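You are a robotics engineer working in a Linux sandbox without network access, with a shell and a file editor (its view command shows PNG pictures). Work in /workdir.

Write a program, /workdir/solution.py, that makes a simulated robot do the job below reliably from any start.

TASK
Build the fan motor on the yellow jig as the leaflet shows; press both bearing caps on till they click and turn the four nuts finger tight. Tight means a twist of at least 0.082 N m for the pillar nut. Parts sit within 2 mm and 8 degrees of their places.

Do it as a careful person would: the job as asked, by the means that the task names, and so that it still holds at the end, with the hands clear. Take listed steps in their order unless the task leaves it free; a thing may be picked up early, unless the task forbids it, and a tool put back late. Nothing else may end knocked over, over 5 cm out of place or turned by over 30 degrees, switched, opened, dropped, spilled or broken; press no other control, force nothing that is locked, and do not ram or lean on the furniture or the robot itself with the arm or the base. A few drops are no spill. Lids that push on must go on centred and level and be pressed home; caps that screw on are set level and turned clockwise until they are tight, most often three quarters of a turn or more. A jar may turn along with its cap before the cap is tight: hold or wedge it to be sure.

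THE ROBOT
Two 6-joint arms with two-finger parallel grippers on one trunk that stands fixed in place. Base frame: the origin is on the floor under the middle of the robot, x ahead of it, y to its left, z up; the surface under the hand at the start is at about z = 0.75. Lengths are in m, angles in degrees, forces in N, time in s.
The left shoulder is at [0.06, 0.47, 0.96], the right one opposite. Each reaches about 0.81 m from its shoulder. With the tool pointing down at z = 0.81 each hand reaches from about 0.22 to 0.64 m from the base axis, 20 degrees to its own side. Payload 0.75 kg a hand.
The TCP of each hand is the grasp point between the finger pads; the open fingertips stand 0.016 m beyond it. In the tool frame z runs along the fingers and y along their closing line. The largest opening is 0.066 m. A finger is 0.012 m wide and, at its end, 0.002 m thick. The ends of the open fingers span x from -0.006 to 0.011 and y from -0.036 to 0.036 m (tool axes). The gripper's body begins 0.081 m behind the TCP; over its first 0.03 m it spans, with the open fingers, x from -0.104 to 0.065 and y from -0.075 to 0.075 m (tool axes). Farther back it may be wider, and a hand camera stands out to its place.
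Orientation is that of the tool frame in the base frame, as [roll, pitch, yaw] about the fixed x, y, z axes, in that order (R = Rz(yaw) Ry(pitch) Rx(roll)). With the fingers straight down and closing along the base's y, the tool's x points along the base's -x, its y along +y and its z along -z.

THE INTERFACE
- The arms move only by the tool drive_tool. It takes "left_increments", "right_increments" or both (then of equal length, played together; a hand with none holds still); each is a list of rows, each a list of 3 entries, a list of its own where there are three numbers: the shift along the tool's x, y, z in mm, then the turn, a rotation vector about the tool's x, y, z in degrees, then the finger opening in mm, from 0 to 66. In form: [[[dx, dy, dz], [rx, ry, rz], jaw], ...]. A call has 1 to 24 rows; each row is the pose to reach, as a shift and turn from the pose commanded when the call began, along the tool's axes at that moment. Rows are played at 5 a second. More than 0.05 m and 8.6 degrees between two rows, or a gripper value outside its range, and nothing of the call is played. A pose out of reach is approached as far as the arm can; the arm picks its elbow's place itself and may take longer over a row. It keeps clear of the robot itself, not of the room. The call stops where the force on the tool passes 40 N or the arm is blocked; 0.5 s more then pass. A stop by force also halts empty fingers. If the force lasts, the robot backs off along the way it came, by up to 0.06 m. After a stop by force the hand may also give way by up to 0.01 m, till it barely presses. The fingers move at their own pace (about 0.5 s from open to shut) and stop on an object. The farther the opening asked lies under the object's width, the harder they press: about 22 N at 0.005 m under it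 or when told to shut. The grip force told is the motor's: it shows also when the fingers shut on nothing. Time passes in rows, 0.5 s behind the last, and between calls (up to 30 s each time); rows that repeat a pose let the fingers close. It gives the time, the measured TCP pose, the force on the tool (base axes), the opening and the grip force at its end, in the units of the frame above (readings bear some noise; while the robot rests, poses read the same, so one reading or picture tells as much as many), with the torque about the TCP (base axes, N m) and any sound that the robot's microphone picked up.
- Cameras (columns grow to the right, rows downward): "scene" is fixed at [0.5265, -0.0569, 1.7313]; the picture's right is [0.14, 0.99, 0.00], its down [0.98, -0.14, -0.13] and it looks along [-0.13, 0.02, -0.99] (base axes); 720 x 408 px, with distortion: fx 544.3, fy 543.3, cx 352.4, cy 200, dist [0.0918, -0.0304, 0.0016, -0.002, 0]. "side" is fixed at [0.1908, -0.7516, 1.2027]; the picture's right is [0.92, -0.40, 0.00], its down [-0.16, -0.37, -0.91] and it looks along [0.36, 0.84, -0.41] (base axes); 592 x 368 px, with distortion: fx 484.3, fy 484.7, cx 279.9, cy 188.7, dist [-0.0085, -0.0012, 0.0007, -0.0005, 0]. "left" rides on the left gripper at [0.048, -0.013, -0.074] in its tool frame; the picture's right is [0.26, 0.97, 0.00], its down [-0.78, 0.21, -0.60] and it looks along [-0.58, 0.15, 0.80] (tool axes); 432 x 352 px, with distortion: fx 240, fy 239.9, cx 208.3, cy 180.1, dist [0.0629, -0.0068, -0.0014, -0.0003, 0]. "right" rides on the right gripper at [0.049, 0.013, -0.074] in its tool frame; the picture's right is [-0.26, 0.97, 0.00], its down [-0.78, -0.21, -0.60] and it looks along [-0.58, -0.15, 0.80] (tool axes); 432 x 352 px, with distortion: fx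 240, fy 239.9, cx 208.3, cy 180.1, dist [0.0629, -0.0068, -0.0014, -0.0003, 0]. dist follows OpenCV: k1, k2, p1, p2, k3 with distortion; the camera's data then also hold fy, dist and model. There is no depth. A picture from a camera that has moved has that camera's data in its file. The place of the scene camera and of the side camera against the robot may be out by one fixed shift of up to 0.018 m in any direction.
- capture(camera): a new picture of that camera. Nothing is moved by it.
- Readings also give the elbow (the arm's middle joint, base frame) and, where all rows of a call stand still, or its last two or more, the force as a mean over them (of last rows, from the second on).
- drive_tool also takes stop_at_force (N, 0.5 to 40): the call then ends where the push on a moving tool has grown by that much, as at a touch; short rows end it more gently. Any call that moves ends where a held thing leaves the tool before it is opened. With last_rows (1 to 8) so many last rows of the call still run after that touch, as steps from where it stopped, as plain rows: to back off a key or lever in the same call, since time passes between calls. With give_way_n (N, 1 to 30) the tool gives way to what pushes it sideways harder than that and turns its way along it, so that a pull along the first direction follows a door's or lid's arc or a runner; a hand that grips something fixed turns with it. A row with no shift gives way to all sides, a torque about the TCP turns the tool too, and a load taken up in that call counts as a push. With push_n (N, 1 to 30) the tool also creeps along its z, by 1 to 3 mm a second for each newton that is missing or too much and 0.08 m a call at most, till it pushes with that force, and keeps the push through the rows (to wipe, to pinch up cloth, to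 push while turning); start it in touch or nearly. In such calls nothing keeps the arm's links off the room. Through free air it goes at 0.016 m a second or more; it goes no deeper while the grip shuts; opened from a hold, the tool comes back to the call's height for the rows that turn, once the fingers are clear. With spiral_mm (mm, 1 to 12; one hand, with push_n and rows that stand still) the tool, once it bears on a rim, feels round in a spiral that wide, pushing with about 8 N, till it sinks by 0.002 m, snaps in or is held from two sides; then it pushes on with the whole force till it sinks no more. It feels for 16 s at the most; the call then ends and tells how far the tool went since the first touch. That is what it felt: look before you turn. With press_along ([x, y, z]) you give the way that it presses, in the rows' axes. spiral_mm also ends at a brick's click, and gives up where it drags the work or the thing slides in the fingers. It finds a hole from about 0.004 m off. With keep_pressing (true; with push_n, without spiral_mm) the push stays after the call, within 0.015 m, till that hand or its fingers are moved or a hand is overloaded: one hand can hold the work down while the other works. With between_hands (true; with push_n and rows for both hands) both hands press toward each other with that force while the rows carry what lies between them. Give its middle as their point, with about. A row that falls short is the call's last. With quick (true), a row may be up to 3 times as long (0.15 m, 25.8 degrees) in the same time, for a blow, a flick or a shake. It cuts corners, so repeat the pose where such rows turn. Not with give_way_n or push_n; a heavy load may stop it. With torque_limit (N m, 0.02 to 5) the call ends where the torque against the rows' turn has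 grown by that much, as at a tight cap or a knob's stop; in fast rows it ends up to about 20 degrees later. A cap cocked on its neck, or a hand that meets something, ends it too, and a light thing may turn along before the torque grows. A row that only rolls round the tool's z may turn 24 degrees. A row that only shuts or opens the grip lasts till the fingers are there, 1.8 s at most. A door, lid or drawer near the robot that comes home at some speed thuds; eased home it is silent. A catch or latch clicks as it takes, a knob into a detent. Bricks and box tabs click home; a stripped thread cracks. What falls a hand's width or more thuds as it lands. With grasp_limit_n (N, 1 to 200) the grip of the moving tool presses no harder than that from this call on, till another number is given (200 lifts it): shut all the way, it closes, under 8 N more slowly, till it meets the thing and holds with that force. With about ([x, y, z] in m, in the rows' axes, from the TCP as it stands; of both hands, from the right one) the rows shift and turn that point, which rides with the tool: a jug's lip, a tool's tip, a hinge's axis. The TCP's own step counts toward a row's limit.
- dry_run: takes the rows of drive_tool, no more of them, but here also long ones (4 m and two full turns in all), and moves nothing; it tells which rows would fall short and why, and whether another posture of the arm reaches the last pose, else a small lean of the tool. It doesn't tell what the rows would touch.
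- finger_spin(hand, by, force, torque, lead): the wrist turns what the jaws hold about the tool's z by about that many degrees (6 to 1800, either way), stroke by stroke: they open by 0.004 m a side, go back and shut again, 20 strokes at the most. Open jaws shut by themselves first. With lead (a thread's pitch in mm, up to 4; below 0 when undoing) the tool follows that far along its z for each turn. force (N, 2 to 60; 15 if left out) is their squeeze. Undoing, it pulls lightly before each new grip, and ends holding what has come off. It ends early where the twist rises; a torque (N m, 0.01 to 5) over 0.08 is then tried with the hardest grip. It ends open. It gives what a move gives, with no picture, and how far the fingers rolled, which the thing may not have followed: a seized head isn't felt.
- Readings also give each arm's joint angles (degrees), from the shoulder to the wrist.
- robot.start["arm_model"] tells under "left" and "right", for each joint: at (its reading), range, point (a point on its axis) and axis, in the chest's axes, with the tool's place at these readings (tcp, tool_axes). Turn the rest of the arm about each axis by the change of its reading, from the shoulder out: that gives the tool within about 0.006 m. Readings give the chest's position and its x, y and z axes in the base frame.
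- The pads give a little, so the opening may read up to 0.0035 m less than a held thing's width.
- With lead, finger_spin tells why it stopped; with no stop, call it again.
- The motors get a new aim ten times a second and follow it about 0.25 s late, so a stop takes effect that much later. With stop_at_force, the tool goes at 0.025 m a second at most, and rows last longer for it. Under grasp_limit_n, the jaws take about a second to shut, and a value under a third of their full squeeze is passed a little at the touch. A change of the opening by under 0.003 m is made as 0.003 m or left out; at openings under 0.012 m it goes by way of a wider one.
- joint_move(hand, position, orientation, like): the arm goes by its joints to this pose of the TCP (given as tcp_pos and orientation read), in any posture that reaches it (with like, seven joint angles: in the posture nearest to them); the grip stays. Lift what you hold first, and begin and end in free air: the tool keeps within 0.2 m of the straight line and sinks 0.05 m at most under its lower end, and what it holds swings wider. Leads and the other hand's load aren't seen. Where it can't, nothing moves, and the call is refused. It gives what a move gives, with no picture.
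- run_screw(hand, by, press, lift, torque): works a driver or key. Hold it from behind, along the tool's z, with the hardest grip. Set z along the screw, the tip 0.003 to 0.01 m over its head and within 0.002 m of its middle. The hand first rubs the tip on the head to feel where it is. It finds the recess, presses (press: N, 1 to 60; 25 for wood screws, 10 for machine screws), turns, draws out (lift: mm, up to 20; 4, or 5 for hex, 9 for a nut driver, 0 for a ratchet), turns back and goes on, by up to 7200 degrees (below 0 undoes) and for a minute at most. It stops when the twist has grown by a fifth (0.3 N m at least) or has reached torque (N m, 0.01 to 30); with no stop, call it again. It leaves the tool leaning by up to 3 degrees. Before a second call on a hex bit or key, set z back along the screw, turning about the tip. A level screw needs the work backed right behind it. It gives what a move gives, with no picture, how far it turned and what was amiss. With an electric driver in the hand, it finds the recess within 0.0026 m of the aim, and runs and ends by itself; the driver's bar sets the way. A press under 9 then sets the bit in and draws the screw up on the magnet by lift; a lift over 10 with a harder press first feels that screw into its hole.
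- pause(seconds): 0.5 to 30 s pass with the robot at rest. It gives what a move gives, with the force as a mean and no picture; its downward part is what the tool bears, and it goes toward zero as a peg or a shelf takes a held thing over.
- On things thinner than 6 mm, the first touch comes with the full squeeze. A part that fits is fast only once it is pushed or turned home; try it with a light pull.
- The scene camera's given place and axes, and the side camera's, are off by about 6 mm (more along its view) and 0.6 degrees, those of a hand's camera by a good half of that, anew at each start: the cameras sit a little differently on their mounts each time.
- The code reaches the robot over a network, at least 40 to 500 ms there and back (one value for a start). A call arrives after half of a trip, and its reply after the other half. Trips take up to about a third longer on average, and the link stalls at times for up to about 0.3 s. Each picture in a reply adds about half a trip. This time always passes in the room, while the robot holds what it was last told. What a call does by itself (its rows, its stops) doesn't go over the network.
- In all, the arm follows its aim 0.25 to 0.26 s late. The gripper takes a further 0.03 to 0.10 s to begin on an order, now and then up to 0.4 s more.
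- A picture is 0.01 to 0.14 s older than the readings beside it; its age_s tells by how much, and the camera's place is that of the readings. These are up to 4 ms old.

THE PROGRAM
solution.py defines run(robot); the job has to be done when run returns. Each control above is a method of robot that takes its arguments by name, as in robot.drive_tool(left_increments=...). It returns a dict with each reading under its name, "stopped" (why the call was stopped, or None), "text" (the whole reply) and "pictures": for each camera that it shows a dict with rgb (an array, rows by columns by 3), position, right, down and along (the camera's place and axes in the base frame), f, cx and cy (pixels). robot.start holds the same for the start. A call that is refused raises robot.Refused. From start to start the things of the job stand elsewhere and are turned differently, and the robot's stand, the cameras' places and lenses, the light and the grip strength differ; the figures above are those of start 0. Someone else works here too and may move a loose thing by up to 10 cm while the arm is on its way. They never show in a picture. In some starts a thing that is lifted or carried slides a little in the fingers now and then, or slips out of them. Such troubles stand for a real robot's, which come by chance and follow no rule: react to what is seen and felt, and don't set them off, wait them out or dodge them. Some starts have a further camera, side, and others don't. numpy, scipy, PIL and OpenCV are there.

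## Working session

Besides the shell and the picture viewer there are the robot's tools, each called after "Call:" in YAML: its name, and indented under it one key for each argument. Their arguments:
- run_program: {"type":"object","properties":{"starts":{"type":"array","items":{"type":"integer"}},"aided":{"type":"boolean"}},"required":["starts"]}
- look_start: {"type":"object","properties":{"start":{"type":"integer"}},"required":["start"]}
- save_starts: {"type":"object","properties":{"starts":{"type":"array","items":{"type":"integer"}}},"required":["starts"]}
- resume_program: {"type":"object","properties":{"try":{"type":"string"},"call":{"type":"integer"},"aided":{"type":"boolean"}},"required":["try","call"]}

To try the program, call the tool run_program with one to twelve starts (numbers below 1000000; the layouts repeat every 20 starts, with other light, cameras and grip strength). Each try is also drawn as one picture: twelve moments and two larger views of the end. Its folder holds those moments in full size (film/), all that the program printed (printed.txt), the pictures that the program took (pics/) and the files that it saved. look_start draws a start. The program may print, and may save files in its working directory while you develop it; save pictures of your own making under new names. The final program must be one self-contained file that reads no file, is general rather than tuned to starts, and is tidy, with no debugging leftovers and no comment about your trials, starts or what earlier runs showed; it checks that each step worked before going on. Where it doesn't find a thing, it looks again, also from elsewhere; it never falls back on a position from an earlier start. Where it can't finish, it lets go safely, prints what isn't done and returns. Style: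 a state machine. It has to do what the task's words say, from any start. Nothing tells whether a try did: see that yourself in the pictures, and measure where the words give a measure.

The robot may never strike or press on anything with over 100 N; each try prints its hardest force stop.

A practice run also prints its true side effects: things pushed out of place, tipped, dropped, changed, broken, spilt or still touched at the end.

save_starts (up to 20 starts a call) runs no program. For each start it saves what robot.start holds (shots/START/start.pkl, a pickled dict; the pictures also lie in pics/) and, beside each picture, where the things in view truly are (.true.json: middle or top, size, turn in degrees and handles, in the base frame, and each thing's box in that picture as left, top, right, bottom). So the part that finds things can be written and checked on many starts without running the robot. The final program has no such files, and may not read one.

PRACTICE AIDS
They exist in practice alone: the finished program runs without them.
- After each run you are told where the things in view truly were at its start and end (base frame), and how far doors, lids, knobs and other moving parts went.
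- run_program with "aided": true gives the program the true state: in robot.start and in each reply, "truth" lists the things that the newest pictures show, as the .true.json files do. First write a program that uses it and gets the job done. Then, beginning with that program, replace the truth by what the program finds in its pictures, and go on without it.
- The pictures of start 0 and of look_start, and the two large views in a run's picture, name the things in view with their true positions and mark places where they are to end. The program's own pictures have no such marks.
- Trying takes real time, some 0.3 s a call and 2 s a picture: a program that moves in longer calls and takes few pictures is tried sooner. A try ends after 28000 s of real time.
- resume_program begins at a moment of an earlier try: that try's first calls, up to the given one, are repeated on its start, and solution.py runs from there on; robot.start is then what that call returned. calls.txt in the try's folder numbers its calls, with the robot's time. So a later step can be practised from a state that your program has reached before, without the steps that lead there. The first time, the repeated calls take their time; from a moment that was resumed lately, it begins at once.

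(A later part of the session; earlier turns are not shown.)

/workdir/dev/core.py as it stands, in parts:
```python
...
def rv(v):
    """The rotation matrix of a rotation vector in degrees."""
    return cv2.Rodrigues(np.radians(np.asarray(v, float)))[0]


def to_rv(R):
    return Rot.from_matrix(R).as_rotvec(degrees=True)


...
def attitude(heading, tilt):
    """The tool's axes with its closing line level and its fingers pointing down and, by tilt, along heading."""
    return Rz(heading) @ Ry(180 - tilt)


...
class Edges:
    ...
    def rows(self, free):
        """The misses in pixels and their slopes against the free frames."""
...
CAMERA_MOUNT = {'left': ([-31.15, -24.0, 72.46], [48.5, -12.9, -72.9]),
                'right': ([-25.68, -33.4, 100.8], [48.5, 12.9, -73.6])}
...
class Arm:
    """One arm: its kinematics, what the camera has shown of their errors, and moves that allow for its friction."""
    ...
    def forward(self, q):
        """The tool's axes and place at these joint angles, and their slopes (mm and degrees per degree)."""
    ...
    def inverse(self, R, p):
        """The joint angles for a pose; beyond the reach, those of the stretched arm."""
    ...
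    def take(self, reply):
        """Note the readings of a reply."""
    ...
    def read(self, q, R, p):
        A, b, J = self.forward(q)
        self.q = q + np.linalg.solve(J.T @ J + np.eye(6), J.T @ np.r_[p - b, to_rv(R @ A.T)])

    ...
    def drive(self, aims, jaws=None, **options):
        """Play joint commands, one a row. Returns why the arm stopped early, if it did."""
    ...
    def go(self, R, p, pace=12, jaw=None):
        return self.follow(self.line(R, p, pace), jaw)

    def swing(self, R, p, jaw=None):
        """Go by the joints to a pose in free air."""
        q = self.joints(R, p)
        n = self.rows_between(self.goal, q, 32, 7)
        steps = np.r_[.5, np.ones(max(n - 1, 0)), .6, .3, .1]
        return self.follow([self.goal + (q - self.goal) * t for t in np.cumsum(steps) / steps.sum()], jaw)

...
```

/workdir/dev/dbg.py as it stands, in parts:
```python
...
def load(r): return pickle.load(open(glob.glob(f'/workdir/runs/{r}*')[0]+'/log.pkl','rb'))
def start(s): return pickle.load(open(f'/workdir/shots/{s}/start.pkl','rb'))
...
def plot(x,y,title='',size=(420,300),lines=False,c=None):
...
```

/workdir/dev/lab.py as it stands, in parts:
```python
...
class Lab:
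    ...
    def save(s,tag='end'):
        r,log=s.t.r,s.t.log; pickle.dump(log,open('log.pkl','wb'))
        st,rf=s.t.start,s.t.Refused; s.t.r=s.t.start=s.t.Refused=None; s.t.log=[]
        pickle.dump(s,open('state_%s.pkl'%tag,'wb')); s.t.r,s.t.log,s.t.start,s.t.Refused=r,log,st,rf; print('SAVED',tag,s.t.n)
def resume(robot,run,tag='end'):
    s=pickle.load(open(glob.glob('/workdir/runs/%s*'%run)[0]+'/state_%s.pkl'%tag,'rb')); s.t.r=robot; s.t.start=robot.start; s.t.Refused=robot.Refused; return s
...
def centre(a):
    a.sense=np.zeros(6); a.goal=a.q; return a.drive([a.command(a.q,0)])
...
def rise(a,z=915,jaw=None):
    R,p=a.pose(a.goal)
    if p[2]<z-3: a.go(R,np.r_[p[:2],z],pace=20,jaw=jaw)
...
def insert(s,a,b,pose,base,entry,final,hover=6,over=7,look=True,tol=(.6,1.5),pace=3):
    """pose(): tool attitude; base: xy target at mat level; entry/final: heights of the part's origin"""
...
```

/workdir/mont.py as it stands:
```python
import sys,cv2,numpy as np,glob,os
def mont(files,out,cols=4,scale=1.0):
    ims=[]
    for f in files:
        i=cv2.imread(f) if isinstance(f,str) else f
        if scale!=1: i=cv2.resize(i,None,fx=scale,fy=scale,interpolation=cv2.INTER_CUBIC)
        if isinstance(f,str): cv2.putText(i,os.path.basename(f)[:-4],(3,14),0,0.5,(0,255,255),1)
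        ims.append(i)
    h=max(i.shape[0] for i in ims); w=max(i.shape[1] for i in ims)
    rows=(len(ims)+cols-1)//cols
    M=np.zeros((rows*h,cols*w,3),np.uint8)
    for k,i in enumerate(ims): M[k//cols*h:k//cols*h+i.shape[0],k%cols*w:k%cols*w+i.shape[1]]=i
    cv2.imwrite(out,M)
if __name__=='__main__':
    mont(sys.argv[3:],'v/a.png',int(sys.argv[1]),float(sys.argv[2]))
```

View /workdir/v/a.png

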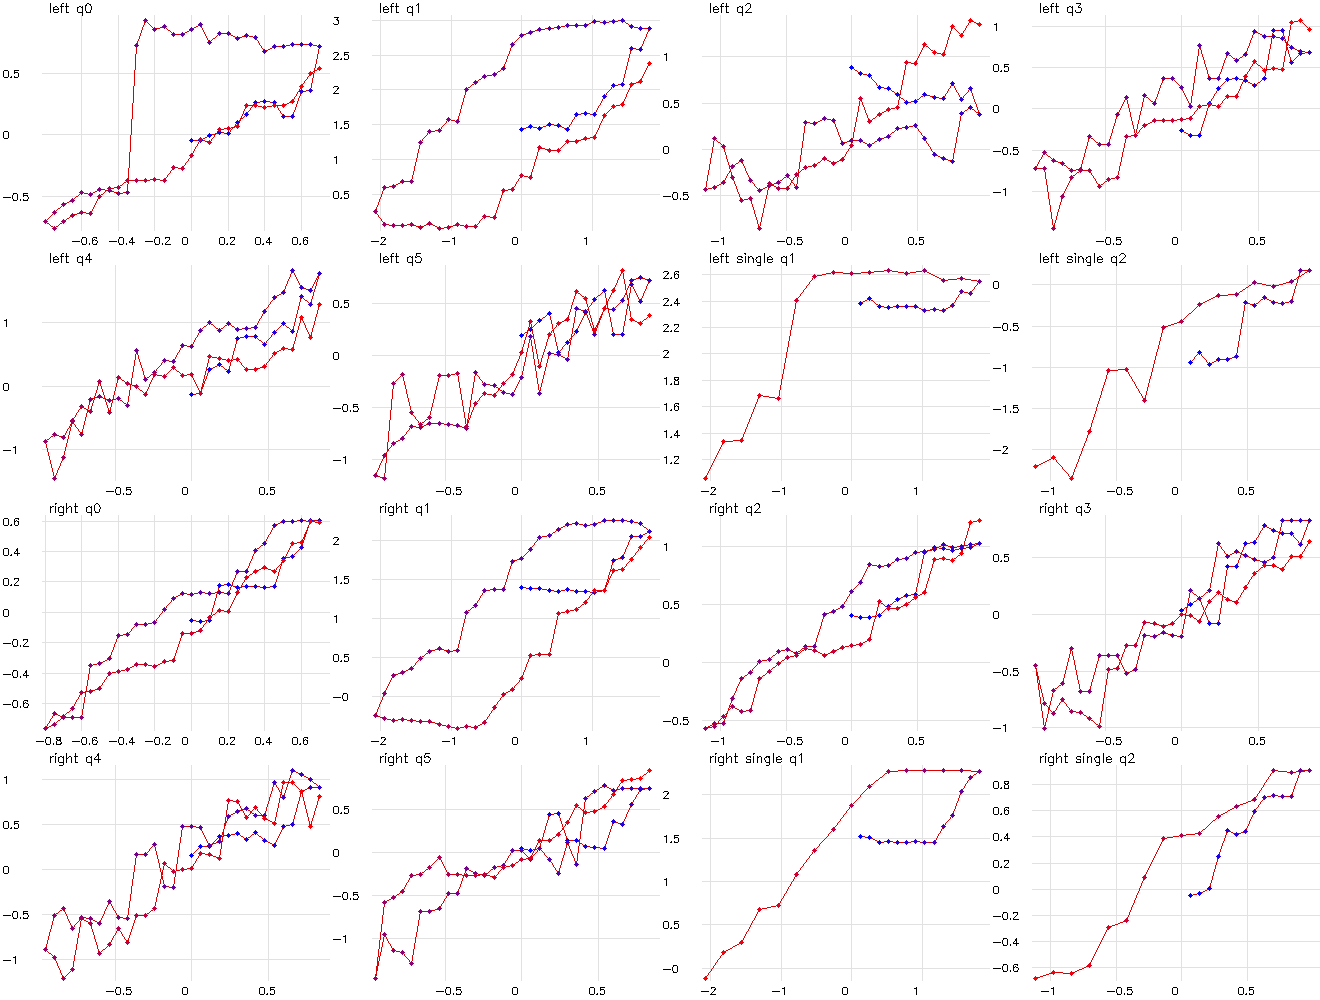

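```bash
cd /workdir/dev && cat > m3.py <<'EOF'
from lab import *
from dbg import load
class Rb: pass
r=Rb(); r.start=pickle.load(open('/workdir/shots/8/start.pkl','rb')); a=Arm(r,'right')
d=pickle.load(open('/workdir/runs/015_start9/ramp.pkl','rb'))['right']
print('single-joint ramps: the other joints, q-aim');
for k in range(75,133,2): print(k,(d[k,6:12]-d[k,:6]), round(d[k,12]-d[k-1,12],2))
for e in load('005_start8'):
    if e.get('tag') in('still','pause'): a.take(e['o']); print(e['tag'],a.q,e['o']['right_tcp_pos'],e['o']['right_orientation'])
EOF
python m3.py
```

```text
single-joint ramps: the other joints, q-aim
75 [0.   1.39 0.7  0.04 0.2  0.08] 2.5
77 [-0.04  1.06  0.66  0.    0.08  0.03] 0.8
79 [-0.04  0.8   0.59  0.18  0.14 -0.09] 0.8
81 [-0.04  0.55  0.56  0.16  0.24 -0.13] 0.8
83 [-0.03  0.27  0.56  0.06  0.14  0.01] 0.8
85 [ 0.08  0.33  0.46 -0.33  0.17  0.41] 0.8
87 [ 0.08  0.51  0.42 -0.24  0.05  0.38] 0.9
89 [ 0.06  0.72  0.36 -0.03  0.26  0.09] 0.9
91 [ 0.06  1.24  0.36 -0.21  0.16  0.02] 0.8
93 [-0.07  1.75  0.34  0.3   0.13 -0.5 ] 0.9
95 [-0.09  1.87  0.34  0.36  0.43 -0.63] 0.8
97 [-0.07  1.88  0.31  0.07  0.37 -0.3 ] 0.9
99 [-0.09  1.76  0.31  0.2   0.34 -0.37] 0.8
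101 [-0.1   1.86  0.28  0.35  0.45 -0.53] 0.9
103 [-0.11  1.97  0.06 -0.02  0.66 -0.38] 0.8
105 [-0.12  0.53 -0.17  0.18  0.5  -0.52] 0.8
107 [-0.14  0.58 -0.03  0.21  0.29 -0.59] 0.9
109 [-0.15  0.56  0.    0.27  0.16 -0.72] 0.8
111 [-0.16  0.59  0.04  0.28  0.04 -0.39] 0.9
113 [-0.12  0.56  0.01 -0.14  0.05 -0.1 ] 0.8
115 [-0.11  0.56 -0.13  0.1   0.29 -0.29] 0.9
117 [-0.14  0.59 -0.08  0.15  0.28 -0.32] 0.9
119 [-0.11  0.6   0.21  0.1   0.47 -0.29] 0.8
121 [-0.11  0.63  0.21  0.28  0.65 -0.4 ] 0.9
123 [-0.13  0.65  0.29 -0.04  0.64 -0.24] 0.8
125 [-0.11  0.65  0.53 -0.12  0.6  -0.19] 0.9
127 [-0.11  0.67  0.18  0.05  0.69 -0.31] 0.9
129 [-0.12  0.69  0.12  0.26  0.74 -0.5 ] 0.8
131 [-0.13  0.66  0.35 -0.01  0.61 -0.3 ] 0.8
still [41.48 37.57 66.09 -0.51 62.57  1.73] [0.4877, -0.094, 0.8964] [-179.9, 13.8, -140.1]
still [41.48 37.57 66.07 -0.51 62.57  1.73] [0.4878, -0.0939, 0.8965] [-179.9, 13.8, -140.1]
still [41.48 37.58 66.06 -0.5  62.55  1.74] [0.4878, -0.0938, 0.8965] [-179.9, 13.9, -140.1]
still [41.49 37.6  66.01 -0.5  62.59  1.74] [0.4878, -0.0937, 0.8965] [-179.9, 13.9, -140.1]
still [41.5  37.63 65.97 -0.5  62.62  1.74] [0.4878, -0.0936, 0.8965] [-179.9, 13.9, -140.1]
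still [41.49 37.64 65.95 -0.5  62.62  1.74] [0.4879, -0.0936, 0.8965] [-179.9, 13.9, -140.1]
pause [41.52 37.67 65.91 -0.5  62.59  1.75] [0.4879, -0.0932, 0.8964] [-179.9, 13.9, -140.1]
pause [41.53 37.72 65.84 -0.49 62.62  1.76] [0.4879, -0.093, 0.8963] [-179.9, 13.9, -140.1]
pause [41.55 37.74 65.83 -0.51 62.61  1.82] [0.4879, -0.0929, 0.8962] [-179.9, 13.9, -140.1]
```

```bash
cd /workdir && cat > solution.py <<'EOF'
import sys; sys.path.insert(0,'/workdir/dev')
from lab import *
def run(robot):
    s=resume(robot,'014'); L,R,W=s.L,s.R,s.W; J=W['jig'].p
    L.go(attitude(-45,38),J+[-15,15,135]); R.go(attitude(30,22),np.array([480,-200,860.]))
    a=R; centre(a); A,p,_=a.forward(a.aim); c=a.aim.copy()
    at=lambda d:a.inverse(A,p+np.array(d,float))
    def test(name,f,n=12):
        Q=[];P=[]
        for k in range(n):
            a.drive(f(k)); Q.append(a.q-a.aim); B,b,_=a.forward(a.q); P.append(np.r_[b-a.forward(a.aim)[1],to_rv(B@A.T)])
        print(name,'dq',np.diff(Q,axis=0).std(0),'dP',np.diff(P,axis=0).std(0))
    test('zero',lambda k:[c])
    test('.01 ',lambda k:[at([0,0,.01*(k%2)])])
    test('.1  ',lambda k:[at([0,0,.1*(k%2)])])
    test('.4  ',lambda k:[at([0,0,.4*(k%2)])])
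    test('1   ',lambda k:[at([0,0,1*(k%2)])])
    test('1 b ',lambda k:[at([0,0,1]),c])
    test('1 bh',lambda k:[at([0,0,1]),c,c,c,c])
    test('q5 .2',lambda k:[c+[0,0,0,0,0,.2*(k%2)]])
    test('q1 .2',lambda k:[c+[0,.2*(k%2),0,0,0,0]])
    test('q1 .02',lambda k:[c+[0,.02*(k%2),0,0,0,0]])
    test('zero',lambda k:[c])
EOF
```

```text
(no output)
```

Call:
resume_program:
  try: "014_start9"
  call: 75

```text
start 9: the program ran to its end; ended at 249 s after 135 calls; force stops 0; side effects: none; picture: runs/016_start9/film.png
truly, at the start (base frame, m): rear end bell middle [0.475, 0.075, 0.768], turned -90.0 degrees; front end bell middle [0.475, -0.195, 0.769], turned -90.0 degrees; stator middle [0.585, 0.075, 0.778], turned -90.0 degrees; armature middle [0.595, 0.165, 0.825], turned -90.0 degrees; nylon spacer middle [0.595, 0.215, 0.764], turned -90.0 degrees; shaft bush middle [0.455, 0.155, 0.763], turned -90.0 degrees; felt ring middle [0.455, 0.208, 0.762], turned -90.0 degrees; shaft bush middle [0.455, -0.275, 0.763], turned -90.0 degrees; felt ring middle [0.455, -0.328, 0.762], turned -90.0 degrees; fibre washer middle [0.57, -0.175, 0.769], turned -90.0 degrees; fibre washer middle [0.57, -0.223, 0.769], turned -90.0 degrees; fibre washer middle [0.57, -0.271, 0.769], turned -90.0 degrees; fibre washer middle [0.57, -0.319, 0.769], turned -90.0 degrees; bearing cap middle [0.515, 0.175, 0.764], turned -90.0 degrees; bearing cap middle [0.515, -0.295, 0.764], turned -90.0 degrees; pillar nut middle [0.62, -0.175, 0.769], turned -90.0 degrees
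truly, at the end (base frame, m): rear end bell middle [0.519, -0.06, 0.792], turned -90.0 degrees; front end bell middle [0.475, -0.195, 0.769], turned -90.0 degrees; stator middle [0.585, 0.075, 0.778], turned -90.0 degrees; armature middle [0.595, 0.165, 0.825], turned -90.0 degrees; nylon spacer middle [0.595, 0.215, 0.764], turned -90.0 degrees; shaft bush middle [0.519, -0.059, 0.792], turned -107.0 degrees; felt ring middle [0.455, 0.208, 0.762], turned -90.0 degrees; shaft bush middle [0.455, -0.275, 0.763], turned -90.0 degrees; felt ring middle [0.455, -0.328, 0.762], turned -90.0 degrees; fibre washer middle [0.57, -0.175, 0.769], turned -90.0 degrees; fibre washer middle [0.57, -0.223, 0.769], turned -90.0 degrees; fibre washer middle [0.57, -0.271, 0.769], turned -90.0 degrees; fibre washer middle [0.57, -0.319, 0.769], turned -90.0 degrees; bearing cap middle [0.515, 0.175, 0.764], turned -90.0 degrees; bearing cap middle [0.515, -0.295, 0.764], turned -90.0 degrees; pillar nut middle [0.62, -0.175, 0.769], turned -90.0 degrees
zero dq [0.01 0.01 0.01 0.02 0.01 0.01] dP [0.03 0.04 0.05 0.01 0.01 0.01]
.01  dq [0.   0.01 0.   0.   0.   0.  ] dP [0.   0.04 0.04 0.   0.   0.  ]
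.1   dq [0.   0.01 0.01 0.   0.04 0.  ] dP [0.11 0.07 0.14 0.02 0.04 0.  ]
.4   dq [0.   0.04 0.03 0.01 0.08 0.01] dP [0.06 0.06 0.39 0.01 0.02 0.02]
1    dq [0.   0.1  0.06 0.01 0.16 0.01] dP [0.07 0.04 1.05 0.02 0.03 0.  ]
1 b  dq [0.01 0.01 0.01 0.   0.02 0.  ] dP [0.07 0.04 0.04 0.01 0.02 0.  ]
1 bh dq [0.   0.01 0.01 0.   0.01 0.  ] dP [0.05 0.04 0.03 0.   0.01 0.  ]
q5 .2 dq [0.   0.01 0.02 0.   0.01 0.2 ] dP [0.05 0.05 0.04 0.   0.01 0.  ]
q1 .2 dq [0.01 0.2  0.01 0.   0.02 0.  ] dP [0.31 0.18 1.77 0.01 0.02 0.  ]
q1 .02 dq [0.01 0.02 0.01 0.   0.03 0.  ] dP [0.08 0.07 0.2  0.01 0.02 0.  ]
zero dq [0. 0. 0. 0. 0. 0.] dP [0.03 0.03 0.   0.   0.   0.  ]
```

```bash
cd /workdir/dev && cat > m3.py <<'EOF'
from lab import *
class Rb: pass
r=Rb(); r.start=pickle.load(open('/workdir/shots/8/start.pkl','rb')); a=Arm(r,'right')
d=pickle.load(open('/workdir/runs/015_start9/ramp.pkl','rb'))['right']
A,p,J=a.forward(d[75,6:12]); print(d[75,6:12]); print(J)
for k in range(76,104):
    B,b,_=a.forward(d[k,6:12]); C,c,_=a.forward(d[k,:6]); print(k,'aim1 %.2f'%(d[k,1]-d[75,1]),'dq',d[k,6:12]-d[k-1,6:12],'tcp-cmd',b-c,to_rv(B@C.T))
EOF
python m3.py
```

```text
[31.23 24.78 98.59  1.68 38.37 -1.  ]
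[[-4.52 -1.6  -5.29 -1.09 -2.87  0.  ]
 [ 7.33 -0.97 -3.21  1.87 -1.65  0.  ]
 [ 0.   -8.61 -5.47  0.05 -1.09  0.  ]
 [ 0.   -0.52 -0.52  0.71 -0.5   0.26]
 [ 0.    0.86  0.86  0.43  0.86  0.18]
 [ 1.    0.    0.   -0.55  0.02 -0.95]]
76 aim1 0.13 dq [-0.04 -0.02 -0.06  0.01  0.01 -0.08] tcp-cmd [ -5.64  -3.64 -14.58] [-1.03  1.81 -0.07]
77 aim1 0.26 dq [ 0.   -0.05  0.02 -0.06 -0.13  0.02] tcp-cmd [ -5.05  -3.43 -12.96] [-0.92  1.54 -0.06]
78 aim1 0.39 dq [ 0.01  0.02 -0.05  0.16  0.05 -0.16] tcp-cmd [ -4.96  -2.91 -11.71] [-0.79  1.48  0.01]
79 aim1 0.52 dq [-0.01 -0.02 -0.01  0.01  0.01  0.04] tcp-cmd [ -4.67  -2.8  -10.38] [-0.69  1.37 -0.05]
80 aim1 0.65 dq [-0.   -0.   -0.   -0.   -0.06 -0.  ] tcp-cmd [-4.29 -2.59 -9.15] [-0.59  1.2  -0.05]
81 aim1 0.78 dq [ 0.    0.01 -0.03 -0.02  0.16 -0.04] tcp-cmd [-4.41 -2.67 -8.11] [-0.61  1.19  0.  ]
82 aim1 0.91 dq [ 0.02 -0.   -0.01 -0.09  0.    0.14] tcp-cmd [-4.12 -2.57 -6.88] [-0.57  1.05 -0.06]
83 aim1 1.04 dq [-0.   -0.01  0.02 -0.   -0.09 -0.  ] tcp-cmd [-3.72 -2.35 -5.65] [-0.46  0.87 -0.07]
84 aim1 1.17 dq [ 0.02  0.19 -0.02 -0.08 -0.25  0.09] tcp-cmd [-3.03 -1.93 -5.8 ] [-0.39  0.67 -0.09]
85 aim1 1.30 dq [ 0.08  0.12 -0.08 -0.31  0.28  0.31] tcp-cmd [-3.43 -2.11 -5.59] [-0.62  0.75 -0.13]
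86 aim1 1.43 dq [ 0.    0.29 -0.02  0.   -0.23 -0.  ] tcp-cmd [-2.93 -1.79 -6.56] [-0.57  0.67 -0.13]
87 aim1 1.56 dq [ 0.    0.16 -0.02  0.09  0.11 -0.03] tcp-cmd [-3.32 -1.76 -6.82] [-0.58  0.8  -0.14]
88 aim1 1.69 dq [-0.    0.07 -0.05  0.12  0.18 -0.1 ] tcp-cmd [-3.62 -1.63 -6.19] [-0.55  0.9  -0.12]
89 aim1 1.43 dq [-0.02  0.01 -0.02  0.09  0.04 -0.19] tcp-cmd [-4.04 -1.88 -8.46] [-0.69  1.15 -0.  ]
90 aim1 1.17 dq [ 0.    0.01 -0.03  0.13 -0.04 -0.2 ] tcp-cmd [ -4.34  -1.73 -10.61] [-0.75  1.34  0.11]
91 aim1 0.91 dq [-0.   -0.01  0.03 -0.32 -0.06  0.12] tcp-cmd [ -4.32  -2.56 -12.88] [-1.06  1.41  0.16]
92 aim1 0.65 dq [-0.12  0.01 -0.04  0.5   0.06 -0.5 ] tcp-cmd [ -4.71  -2.7  -15.05] [-0.98  1.79  0.25]
93 aim1 0.39 dq [-0.01 -0.02  0.02  0.01 -0.09 -0.01] tcp-cmd [ -4.87  -2.92 -17.22] [-1.07  1.94  0.24]
94 aim1 0.13 dq [-0.01 -0.17  0.03 -0.04  0.32  0.01] tcp-cmd [ -5.93  -3.75 -18.49] [-1.31  2.31  0.24]
95 aim1 -0.13 dq [-0.   -0.22 -0.03  0.1  -0.02 -0.14] tcp-cmd [ -5.79  -3.46 -18.66] [-1.27  2.31  0.32]
96 aim1 -0.39 dq [ 0.   -0.27 -0.02 -0.35 -0.08  0.24] tcp-cmd [ -5.02  -3.86 -18.43] [-1.41  2.11  0.28]
97 aim1 -0.65 dq [ 0.02 -0.24 -0.02  0.05  0.02  0.09] tcp-cmd [ -5.05  -3.57 -18.51] [-1.36  2.16  0.19]
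98 aim1 -0.91 dq [-0.01 -0.27 -0.01  0.05 -0.02  0.02] tcp-cmd [ -4.88  -3.47 -18.38] [-1.3   2.16  0.13]
99 aim1 -1.17 dq [-0.01 -0.36  0.01  0.08 -0.02 -0.09] tcp-cmd [ -4.7   -3.26 -17.55] [-1.21  2.08  0.16]
100 aim1 -1.43 dq [ 0.   -0.04 -0.03  0.1   0.03 -0.13] tcp-cmd [ -5.02  -3.15 -19.35] [-1.29  2.29  0.24]
101 aim1 -1.69 dq [-0.01 -0.38 -0.    0.05  0.09 -0.03] tcp-cmd [ -5.02  -3.13 -18.42] [-1.24  2.28  0.23]
102 aim1 -1.95 dq [-0.01 -0.12 -0.2   0.03  0.21 -0.06] tcp-cmd [ -4.71  -2.91 -18.81] [-1.31  2.41  0.27]
103 aim1 -2.21 dq [-0.01 -0.3  -0.02 -0.4  -0.    0.21] tcp-cmd [ -4.    -3.58 -18.4 ] [-1.52  2.22  0.27]
```

```bash
cd /workdir/dev && cat > m3.py <<'EOF'
from lab import *
class Rb: pass
r=Rb(); r.start=pickle.load(open('/workdir/shots/8/start.pkl','rb')); 
for name in ('left','right'):
  a=Arm(r,name); E=[]; prev=None
  for run in ('013_start9','013_start10','014','012'):
    for n,k,kw,o in pickle.load(open(glob.glob('/workdir/runs/%s*'%run)[0]+'/log.pkl','rb')):
        if k=='capture' or name+'_increments' not in kw: continue
        q=np.delete(o[name+'_joint angles'],2); A,b,_=a.forward(q); R=Rot.from_euler('xyz',o[name+'_orientation'],degrees=True).as_matrix()
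        a.take(o); E.append(np.r_[np.array(o[name+'_tcp_pos'])*1000-b,to_rv(R@A.T),a.q-q])
  E=np.array(E); print(name,len(E),'mean',E.mean(0),'\n sd',E.std(0))
# pictures vs readings
E=[]
for run in ('013_start9','013_start10','014','012'):
    last=None
    for n,k,kw,o in pickle.load(open(glob.glob('/workdir/runs/%s*'%run)[0]+'/log.pkl','rb')):
        if k!='capture': last=o; continue
        name=kw['camera']; pic=o['pictures'][name]
        R=Rot.from_euler('xyz',last[name+'_orientation'],degrees=True).as_matrix(); p=np.array(last[name+'_tcp_pos'])*1000
        u,_,v=np.linalg.svd(np.c_[pic['right'],pic['down'],pic['along']]); A=u@v@rv(CAMERA_MOUNT[name][0]).T
        E.append(np.r_[np.array(pic['position'])*1000-A@CAMERA_MOUNT[name][1]-p,to_rv(A@R.T)])
print('pic-vs-read',np.mean(E,0),np.std(E,0),len(E)); print(pic['position'],pic['right'])
EOF
python m3.py; head -c 600 /workdir/runs/015_start9/calls.txt
```

```text
left 66 mean [-0.15  0.2   0.27 -0.02 -0.04  0.02  0.   -0.06  0.05 -0.    0.03  0.01] 
 sd [0.29 0.25 0.34 0.06 0.06 0.05 0.03 0.03 0.03 0.02 0.02 0.02]
right 63 mean [-0.06 -0.28  0.29  0.01 -0.04 -0.03 -0.01 -0.05  0.04 -0.01  0.04  0.01] 
 sd [0.28 0.27 0.34 0.05 0.05 0.05 0.03 0.03 0.03 0.02 0.03 0.02]
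pic-vs-read [-0.49  0.03 -0.24 -0.02  0.    0.04] [0.44 0.53 0.32 0.07 0.05 0.07] 40
[ 0.42 -0.05  0.84] [ 0.15  0.99 -0.06]
1 1.7 s joint_move
2 2.6 s joint_move
3 5.7 s drive_tool
4 8.1 s drive_tool
5 10.1 s drive_tool
6 10.2 s capture
7 12.5 s drive_tool
8 13.3 s drive_tool
9 15.0 s drive_tool
10 17.2 s drive_tool
11 17.4 s capture
12 20.0 s drive_tool
13 22.1 s drive_tool
14 22.2 s capture
15 24.2 s drive_tool
16 25.4 s drive_tool
17 27.5 s drive_tool
18 29.0 s drive_tool
19 33.2 s drive_tool
20 36.0 s drive_tool
21 38.1 s drive_tool
22 38.2 s capture
23 40.5 s drive_tool
24 41.3 s drive_tool
25 42.5 s drive_tool
26 44.8 s drive_tool
27 44.9 s capture
28 46.9 s drive_tool
29 49.8 s drive_tool
30 49.9 s capture
3
```

```bash
cd /workdir && cat > solution.py <<'EOF'
import sys; sys.path.insert(0,'/workdir/dev')
from lab import *
def run(robot):
    s=resume(robot,'014'); L,R,W=s.L,s.R,s.W; J=W['jig'].p
    rise(L,900); R.go(attitude(30,22),np.array([480,-200,900.])); L.swing(attitude(-20,38),np.array([640,170,960.])*[1,0,0]+[0,0,0] if 0 else np.array([455,-120,870.])*[1,0,1]+[0,-100,0])
    a=L; centre(a); c=a.aim.copy(); print(c); D={}
    step=np.array([.05,.13,.07,.06,.06,.06])
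    def test(name,rows,n=16):
        a.drive([c-12*step,c-12*step]); Q=[]
        for k in range(n):
            a.drive(rows(c+(k-1)*step,c+k*step)); Q.append(a.q-a.aim)
        D[name]=np.array(Q); print(name,np.mean(Q,0),np.diff(Q,axis=0).std(0))
    test('one',lambda p,q:[q]); test('again',lambda p,q:[q]); test('hold',lambda p,q:[q]*5); test('fine',lambda p,q:list(np.linspace(p,q,6)[1:]))
    pickle.dump(D,open('ramp.pkl','wb')); s.save()
EOF
```

```text
(no output)
```

Call:
resume_program:
  try: "014_start9"
  call: 75

```text
start 9: the program crashed; ended at 145 s after 22 calls; force stops 0; side effects: none; picture: runs/017_start9/film.png
truly, at the start (base frame, m): rear end bell middle [0.475, 0.075, 0.768], turned -90.0 degrees; front end bell middle [0.475, -0.195, 0.769], turned -90.0 degrees; stator middle [0.585, 0.075, 0.778], turned -90.0 degrees; armature middle [0.595, 0.165, 0.825], turned -90.0 degrees; nylon spacer middle [0.595, 0.215, 0.764], turned -90.0 degrees; shaft bush middle [0.455, 0.155, 0.763], turned -90.0 degrees; felt ring middle [0.455, 0.208, 0.762], turned -90.0 degrees; shaft bush middle [0.455, -0.275, 0.763], turned -90.0 degrees; felt ring middle [0.455, -0.328, 0.762], turned -90.0 degrees; fibre washer middle [0.57, -0.175, 0.769], turned -90.0 degrees; fibre washer middle [0.57, -0.223, 0.769], turned -90.0 degrees; fibre washer middle [0.57, -0.271, 0.769], turned -90.0 degrees; fibre washer middle [0.57, -0.319, 0.769], turned -90.0 degrees; bearing cap middle [0.515, 0.175, 0.764], turned -90.0 degrees; bearing cap middle [0.515, -0.295, 0.764], turned -90.0 degrees; pillar nut middle [0.62, -0.175, 0.769], turned -90.0 degrees
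truly, at the end (base frame, m): rear end bell middle [0.519, -0.06, 0.792], turned -90.0 degrees; front end bell middle [0.475, -0.195, 0.769], turned -90.0 degrees; stator middle [0.585, 0.075, 0.778], turned -90.0 degrees; armature middle [0.595, 0.165, 0.825], turned -90.0 degrees; nylon spacer middle [0.595, 0.215, 0.764], turned -90.0 degrees; shaft bush middle [0.519, -0.059, 0.792], turned -107.0 degrees; felt ring middle [0.455, 0.208, 0.762], turned -90.0 degrees; shaft bush middle [0.455, -0.275, 0.763], turned -90.0 degrees; felt ring middle [0.455, -0.328, 0.762], turned -90.0 degrees; fibre washer middle [0.57, -0.175, 0.769], turned -90.0 degrees; fibre washer middle [0.57, -0.223, 0.769], turned -90.0 degrees; fibre washer middle [0.57, -0.271, 0.769], turned -90.0 degrees; fibre washer middle [0.57, -0.319, 0.769], turned -90.0 degrees; bearing cap middle [0.515, 0.175, 0.764], turned -90.0 degrees; bearing cap middle [0.515, -0.295, 0.764], turned -90.0 degrees; pillar nut middle [0.62, -0.175, 0.769], turned -90.0 degrees
[ 63.26  66.01  21.4  -31.93  63.99  46.2 ]
one [-0.14  1.51 -1.09  0.33  0.78 -0.43] [0.03 0.95 2.4  0.25 1.08 0.62]
Traceback (most recent call last):
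  File "solution.py", line 13, in run
    test('one',lambda p,q:[q]); test('again',lambda p,q:[q]); test('hold',lambda p,q:[q]*5); test('fine',lambda p,q:list(np.linspace(p,q,6)[1:]))
                                ~~~~^^^^^^^^^^^^^^^^^^^^^^^^
  File "solution.py", line 9, in test
    a.drive([c-12*step,c-12*step]); Q=[]
    ~~~~~~~^^^^^^^^^^^^^^^^^^^^^^^
  File "/workdir/dev/core.py", line 604, in drive
    self.reply = self.robot.drive_tool(**{self.name + '_increments': rows}, **options)
                 ~~~~~~~~~~~~~~~~~~~~~^^^^^^^^^^^^^^^^^^^^^^^^^^^^^^^^^^^^^^^^^^^^^^^^
  File "/workdir/dev/lab.py", line 14, in g
    o=f(**kw); s.n+=1
Refused: row 1 steps farther than a row can; nothing moved
```

```bash
cd /workdir/dev && cat > m2.py <<'EOF'
import pickle,numpy as np,cv2
from dbg import plot
D=pickle.load(open('/workdir/runs/017_start9/ramp.pkl','rb'))
ims=[plot(np.arange(16),[D[k][:,j] for k in D],'q%d-aim: one(red) again(green) hold(blue) fine'%j,(400,250),True) for j in range(6)]
cv2.imwrite('/workdir/v/a.png',np.vstack([np.hstack(ims[:3]),np.hstack(ims[3:])]))
EOF
python m2.py
```

```text
Traceback (most recent call last):
  File "/workdir/dev/m2.py", line 3, in <module>
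    D=pickle.load(open('/workdir/runs/017_start9/ramp.pkl','rb'))
                  ~~~~^^^^^^^^^^^^^^^^^^^^^^^^^^^^^^^^^^^^^^^^^^
FileNotFoundError: [Errno 2] No such file or directory: '/workdir/runs/017_start9/ramp.pkl'
```

View /workdir/v/a.png

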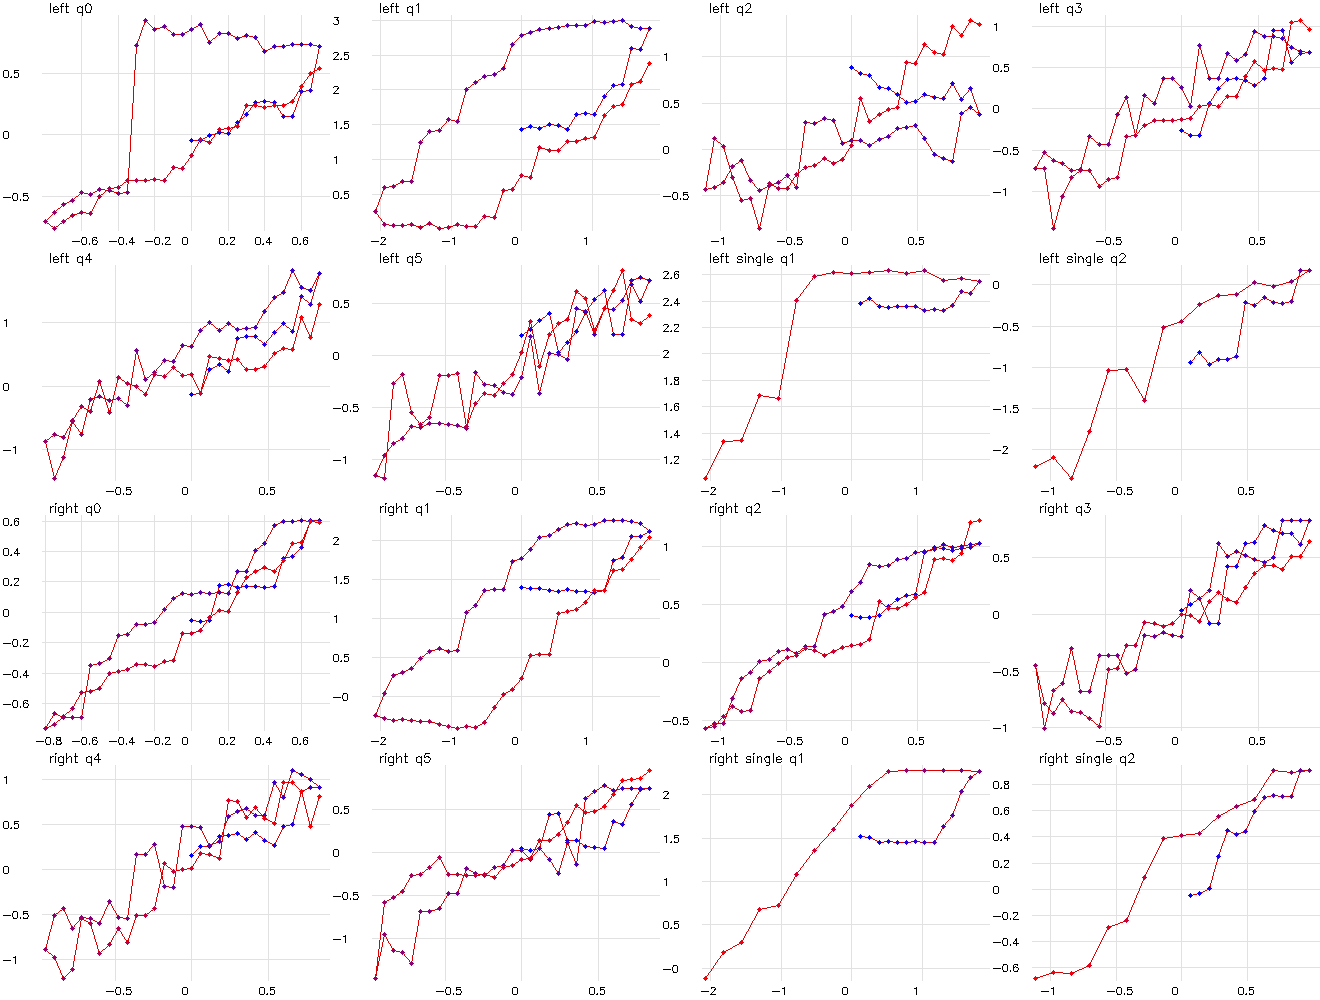

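```bash
cd /workdir && python - <<'EOF'
s=open('solution.py').read()
i=s.index('L.swing('); j=s.index('\n',i)
s=s[:i]+'L.go(attitude(-45,40),J+[-12,12,140])'+s[j:]
s=s.replace('a.drive([c-12*step,c-12*step])','a.drive([(a.aim+c-12*step)/2,c-12*step,c-12*step]); a.drive([c-6*step,c-step])')
open('solution.py','w').write(s)
EOF
sed -i 's/017_start9/018_start9/' dev/m2.py
```

```text
(no output)
```

Call:
resume_program:
  try: "014_start9"
  call: 75

```text
start 9: the program ran to its end; ended at 217 s after 76 calls; force stops 0; side effects: none; picture: runs/018_start9/film.png
truly, at the start (base frame, m): rear end bell middle [0.475, 0.075, 0.768], turned -90.0 degrees; front end bell middle [0.475, -0.195, 0.769], turned -90.0 degrees; stator middle [0.585, 0.075, 0.778], turned -90.0 degrees; armature middle [0.595, 0.165, 0.825], turned -90.0 degrees; nylon spacer middle [0.595, 0.215, 0.764], turned -90.0 degrees; shaft bush middle [0.455, 0.155, 0.763], turned -90.0 degrees; felt ring middle [0.455, 0.208, 0.762], turned -90.0 degrees; shaft bush middle [0.455, -0.275, 0.763], turned -90.0 degrees; felt ring middle [0.455, -0.328, 0.762], turned -90.0 degrees; fibre washer middle [0.57, -0.175, 0.769], turned -90.0 degrees; fibre washer middle [0.57, -0.223, 0.769], turned -90.0 degrees; fibre washer middle [0.57, -0.271, 0.769], turned -90.0 degrees; fibre washer middle [0.57, -0.319, 0.769], turned -90.0 degrees; bearing cap middle [0.515, 0.175, 0.764], turned -90.0 degrees; bearing cap middle [0.515, -0.295, 0.764], turned -90.0 degrees; pillar nut middle [0.62, -0.175, 0.769], turned -90.0 degrees
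truly, at the end (base frame, m): rear end bell middle [0.519, -0.06, 0.792], turned -90.0 degrees; front end bell middle [0.475, -0.195, 0.769], turned -90.0 degrees; stator middle [0.585, 0.075, 0.778], turned -90.0 degrees; armature middle [0.595, 0.165, 0.825], turned -90.0 degrees; nylon spacer middle [0.595, 0.215, 0.764], turned -90.0 degrees; shaft bush middle [0.519, -0.059, 0.792], turned -107.0 degrees; felt ring middle [0.455, 0.208, 0.762], turned -90.0 degrees; shaft bush middle [0.455, -0.275, 0.763], turned -90.0 degrees; felt ring middle [0.455, -0.328, 0.762], turned -90.0 degrees; fibre washer middle [0.57, -0.175, 0.769], turned -90.0 degrees; fibre washer middle [0.57, -0.223, 0.769], turned -90.0 degrees; fibre washer middle [0.57, -0.271, 0.769], turned -90.0 degrees; fibre washer middle [0.57, -0.319, 0.769], turned -90.0 degrees; bearing cap middle [0.515, 0.175, 0.764], turned -90.0 degrees; bearing cap middle [0.515, -0.295, 0.764], turned -90.0 degrees; pillar nut middle [0.62, -0.175, 0.769], turned -90.0 degrees
[ 51.36  47.86  52.83 -10.22  38.23   6.5 ]
one [-0.11  0.85 -0.1   0.1   0.4  -0.15] [0.05 0.17 0.14 0.29 0.29 0.33]
again [-0.14  0.98 -0.27 -0.05  0.55  0.05] [0.05 0.15 0.32 0.15 0.48 0.23]
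hold [-0.06  1.14 -0.7   0.09  0.75 -0.08] [0.05 0.14 0.19 0.25 0.29 0.26]
fine [-0.16  1.48 -1.29  0.22  1.07 -0.22] [0.05 0.15 0.24 0.24 0.42 0.26]
SAVED end 151
```

```bash
cd /workdir/dev && python m2.py
```

```text
(no output)
```

View /workdir/v/a.png

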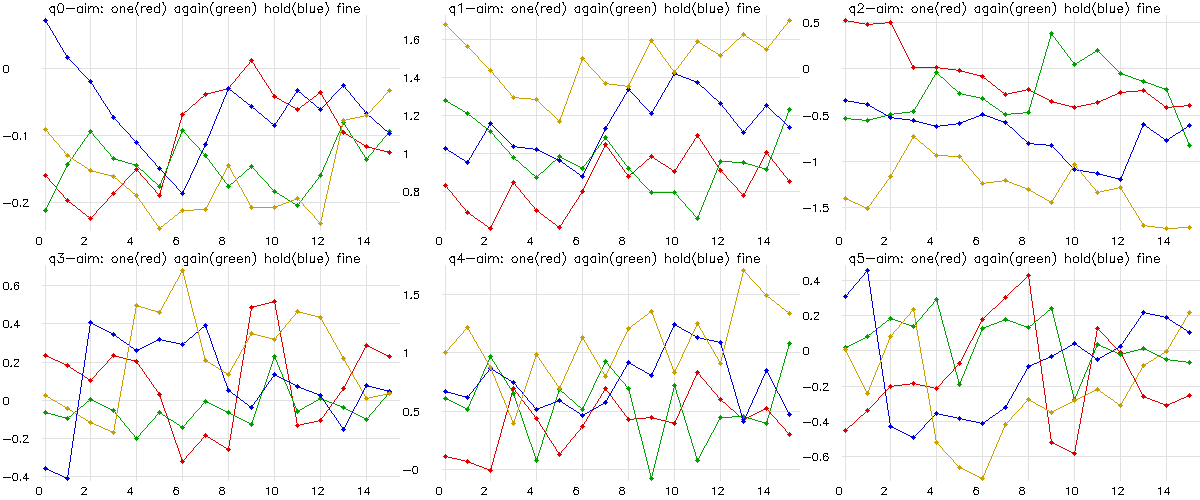

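```bash
cd /workdir && cat > solution.py <<'EOF'
import sys; sys.path.insert(0,'/workdir/dev')
from lab import *
def run(robot):
    s=resume(robot,'018'); L,R,W=s.L,s.R,s.W; J=W['jig'].p; t=s.t
    def raw(d,r=(0,0,0)):
        o=t.drive_tool(left_increments=[[list(map(float,d)),list(map(float,r)),45.]],right_increments=[[list(map(float,d)),list(map(float,r)),45.]]); L.take(o); R.take(o)
    def probe(n=3):
        out=[]
        for k in range(n):
            raw([0,0,-30]); raw([0,0,30]); out.append([a.forward(a.q)[:2] for a in (L,R)])
        return [(Rot.from_matrix([o[i][0] for o in out]).mean().as_matrix(),np.mean([o[i][1] for o in out],0)) for i in (0,1)]
    raw([0,0,-20]); p0=probe()
    def show(tag):
        nonlocal p0
        p1=probe(); print(tag,*[(A.T@(b-a),to_rv(A.T@B)) for (A,a),(B,b) in zip(p0,p1)]); p0=p1
    show('nothing')
    for k in range(30): raw([.04,.04,-.04],[.04,0,0])
    show('30x.04')
    for k in range(15): raw([0,8,0]); raw([0,-8,0])
    show('backforth')
    for k in range(10): raw([1.04,0,0],[0,0,1.04]); raw([0,0,0],[0,0,-1.04]);  raw([-1.04,0,0])
    show('loop')
    s.save()
EOF
```

```text
(no output)
```

Call:
resume_program:
  try: "018_start9"
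  call: 151

```text
start 9: the program ran to its end; ended at 318 s after 121 calls; force stops 0; side effects: none; picture: runs/019_start9/film.png
truly, at the start (base frame, m): rear end bell middle [0.475, 0.075, 0.768], turned -90.0 degrees; front end bell middle [0.475, -0.195, 0.769], turned -90.0 degrees; stator middle [0.585, 0.075, 0.778], turned -90.0 degrees; armature middle [0.595, 0.165, 0.825], turned -90.0 degrees; nylon spacer middle [0.595, 0.215, 0.764], turned -90.0 degrees; shaft bush middle [0.455, 0.155, 0.763], turned -90.0 degrees; felt ring middle [0.455, 0.208, 0.762], turned -90.0 degrees; shaft bush middle [0.455, -0.275, 0.763], turned -90.0 degrees; felt ring middle [0.455, -0.328, 0.762], turned -90.0 degrees; fibre washer middle [0.57, -0.175, 0.769], turned -90.0 degrees; fibre washer middle [0.57, -0.223, 0.769], turned -90.0 degrees; fibre washer middle [0.57, -0.271, 0.769], turned -90.0 degrees; fibre washer middle [0.57, -0.319, 0.769], turned -90.0 degrees; bearing cap middle [0.515, 0.175, 0.764], turned -90.0 degrees; bearing cap middle [0.515, -0.295, 0.764], turned -90.0 degrees; pillar nut middle [0.62, -0.175, 0.769], turned -90.0 degrees
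truly, at the end (base frame, m): rear end bell middle [0.519, -0.06, 0.792], turned -90.0 degrees; front end bell middle [0.475, -0.195, 0.769], turned -90.0 degrees; stator middle [0.585, 0.075, 0.778], turned -90.0 degrees; armature middle [0.595, 0.165, 0.825], turned -90.0 degrees; nylon spacer middle [0.595, 0.215, 0.764], turned -90.0 degrees; shaft bush middle [0.519, -0.059, 0.792], turned -107.0 degrees; felt ring middle [0.455, 0.208, 0.762], turned -90.0 degrees; shaft bush middle [0.455, -0.275, 0.763], turned -90.0 degrees; felt ring middle [0.455, -0.328, 0.762], turned -90.0 degrees; fibre washer middle [0.57, -0.175, 0.769], turned -90.0 degrees; fibre washer middle [0.57, -0.223, 0.769], turned -90.0 degrees; fibre washer middle [0.57, -0.271, 0.769], turned -90.0 degrees; fibre washer middle [0.57, -0.319, 0.769], turned -90.0 degrees; bearing cap middle [0.515, 0.175, 0.764], turned -90.0 degrees; bearing cap middle [0.515, -0.295, 0.764], turned -90.0 degrees; pillar nut middle [0.62, -0.175, 0.769], turned -90.0 degrees
nothing (array([-0.16,  3.03,  0.41]), array([-0.  , -0.19,  0.06])) (array([ 1.02, -0.3 ,  2.04]), array([-0.  ,  0.38,  0.04]))
30x.04 (array([ 1.56, -1.3 , -0.43]), array([1.04, 0.12, 0.11])) (array([-1.16, -0.74, -2.99]), array([ 0.99, -0.37,  0.23]))
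backforth (array([-2.54,  0.25,  1.65]), array([-0.03, -0.17, -0.08])) (array([-0.77,  0.6 ,  2.15]), array([ 0.22,  0.01, -0.11]))
loop (array([ 0.14,  1.81, -2.31]), array([0.37, 0.15, 0.28])) (array([2.61, 0.01, 0.74]), array([-0.25,  0.23,  0.03]))
SAVED end 272
```

```bash
cd /workdir/dev && cat > m3.py <<'EOF'
from lab import *
from dbg import plot
log=pickle.load(open(glob.glob('/workdir/runs/019*')[0]+'/log.pkl','rb'))
ims=[]
for name in ('left','right'):
    A=None; E=[]
    for n,k,kw,o in log:
        R=Rot.from_euler('xyz',o[name+'_orientation'],degrees=True).as_matrix(); p=np.array(o[name+'_tcp_pos'])*1000
        d,r,_=kw[name+'_increments'][0]
        if A is None: A,b=R,p
        else: b=b+A@d; A=A@rv(r)
        E.append(np.r_[p-b,to_rv(R@A.T),d[2]])
    E=np.array(E); x=np.arange(len(E))
    ims.append(np.hstack([plot(x,E[:,:3].T,name+' pos',(700,280),True),plot(x,E[:,3:6].T,name+' rot',(500,280),True)]))
cv2.imwrite('/workdir/v/a.png',np.vstack(ims))
EOF
python m3.py
```

```text
(no output)
```

View /workdir/v/a.png

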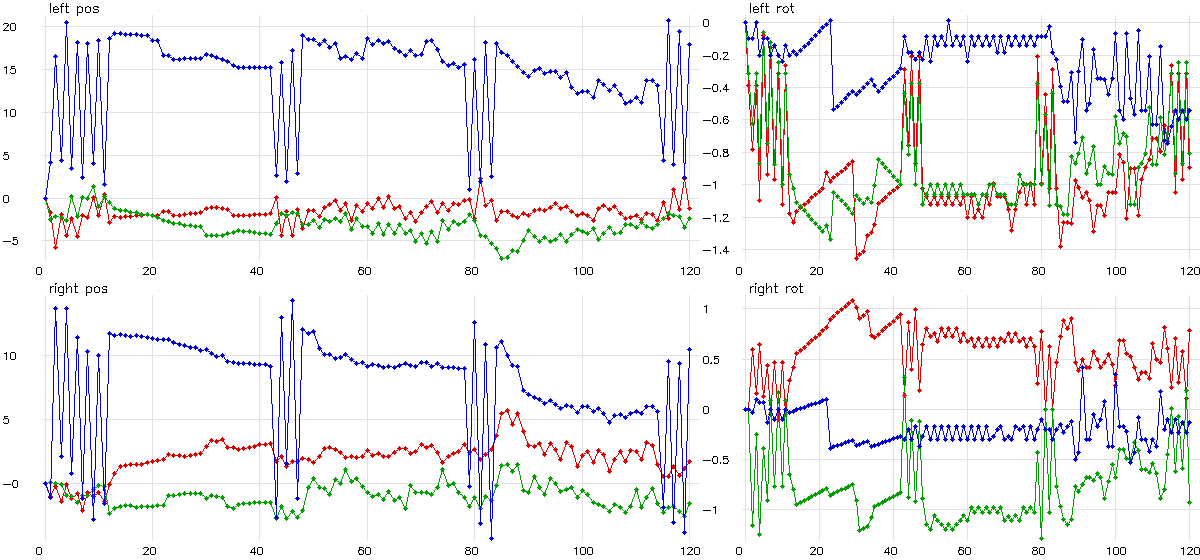

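```bash
cd /workdir && cat > solution.py <<'EOF'
import sys; sys.path.insert(0,'/workdir/dev')
from lab import *
def run(robot):
    s=resume(robot,'018'); L,R,W=s.L,s.R,s.W; J=W['jig'].p; t=s.t; a=L
    step=np.array([.05,.13,.07,.06,.06,.06]); c=a.aim-15*step; D={}
    def jm(q,like=True):
        A,p,_=a.forward(q); a.aim=q
        a.take(t.joint_move(hand=a.name,position=list(p/1000),orientation=list(Rot.from_matrix(A).as_euler('xyz',degrees=True)),like=list(np.insert(q if like else a.q,2,0))))
    print('before',a.q-a.aim); jm(a.aim); print('same pose',a.q-a.aim)
    def test(name,f,n=16):
        jm(c-12*step); jm(c-step); Q=[]; t0=t.log[-1][3]['clock']
        for k in range(n):
            f(c+k*step); Q.append(a.q-a.aim)
        D[name]=np.array(Q); print(name,np.mean(Q,0),np.diff(Q,axis=0).std(0),t.log[-1][3]['clock']-t0)
    test('jm',jm); test('drive',lambda q:a.drive([q])); test('jm2',jm); test('jm like now',lambda q:jm(q,False))
    pickle.dump(D,open('ramp.pkl','wb')); s.save()
EOF
sed -i 's/018_start9/020_start9/' dev/m2.py
```

```text
(no output)
```

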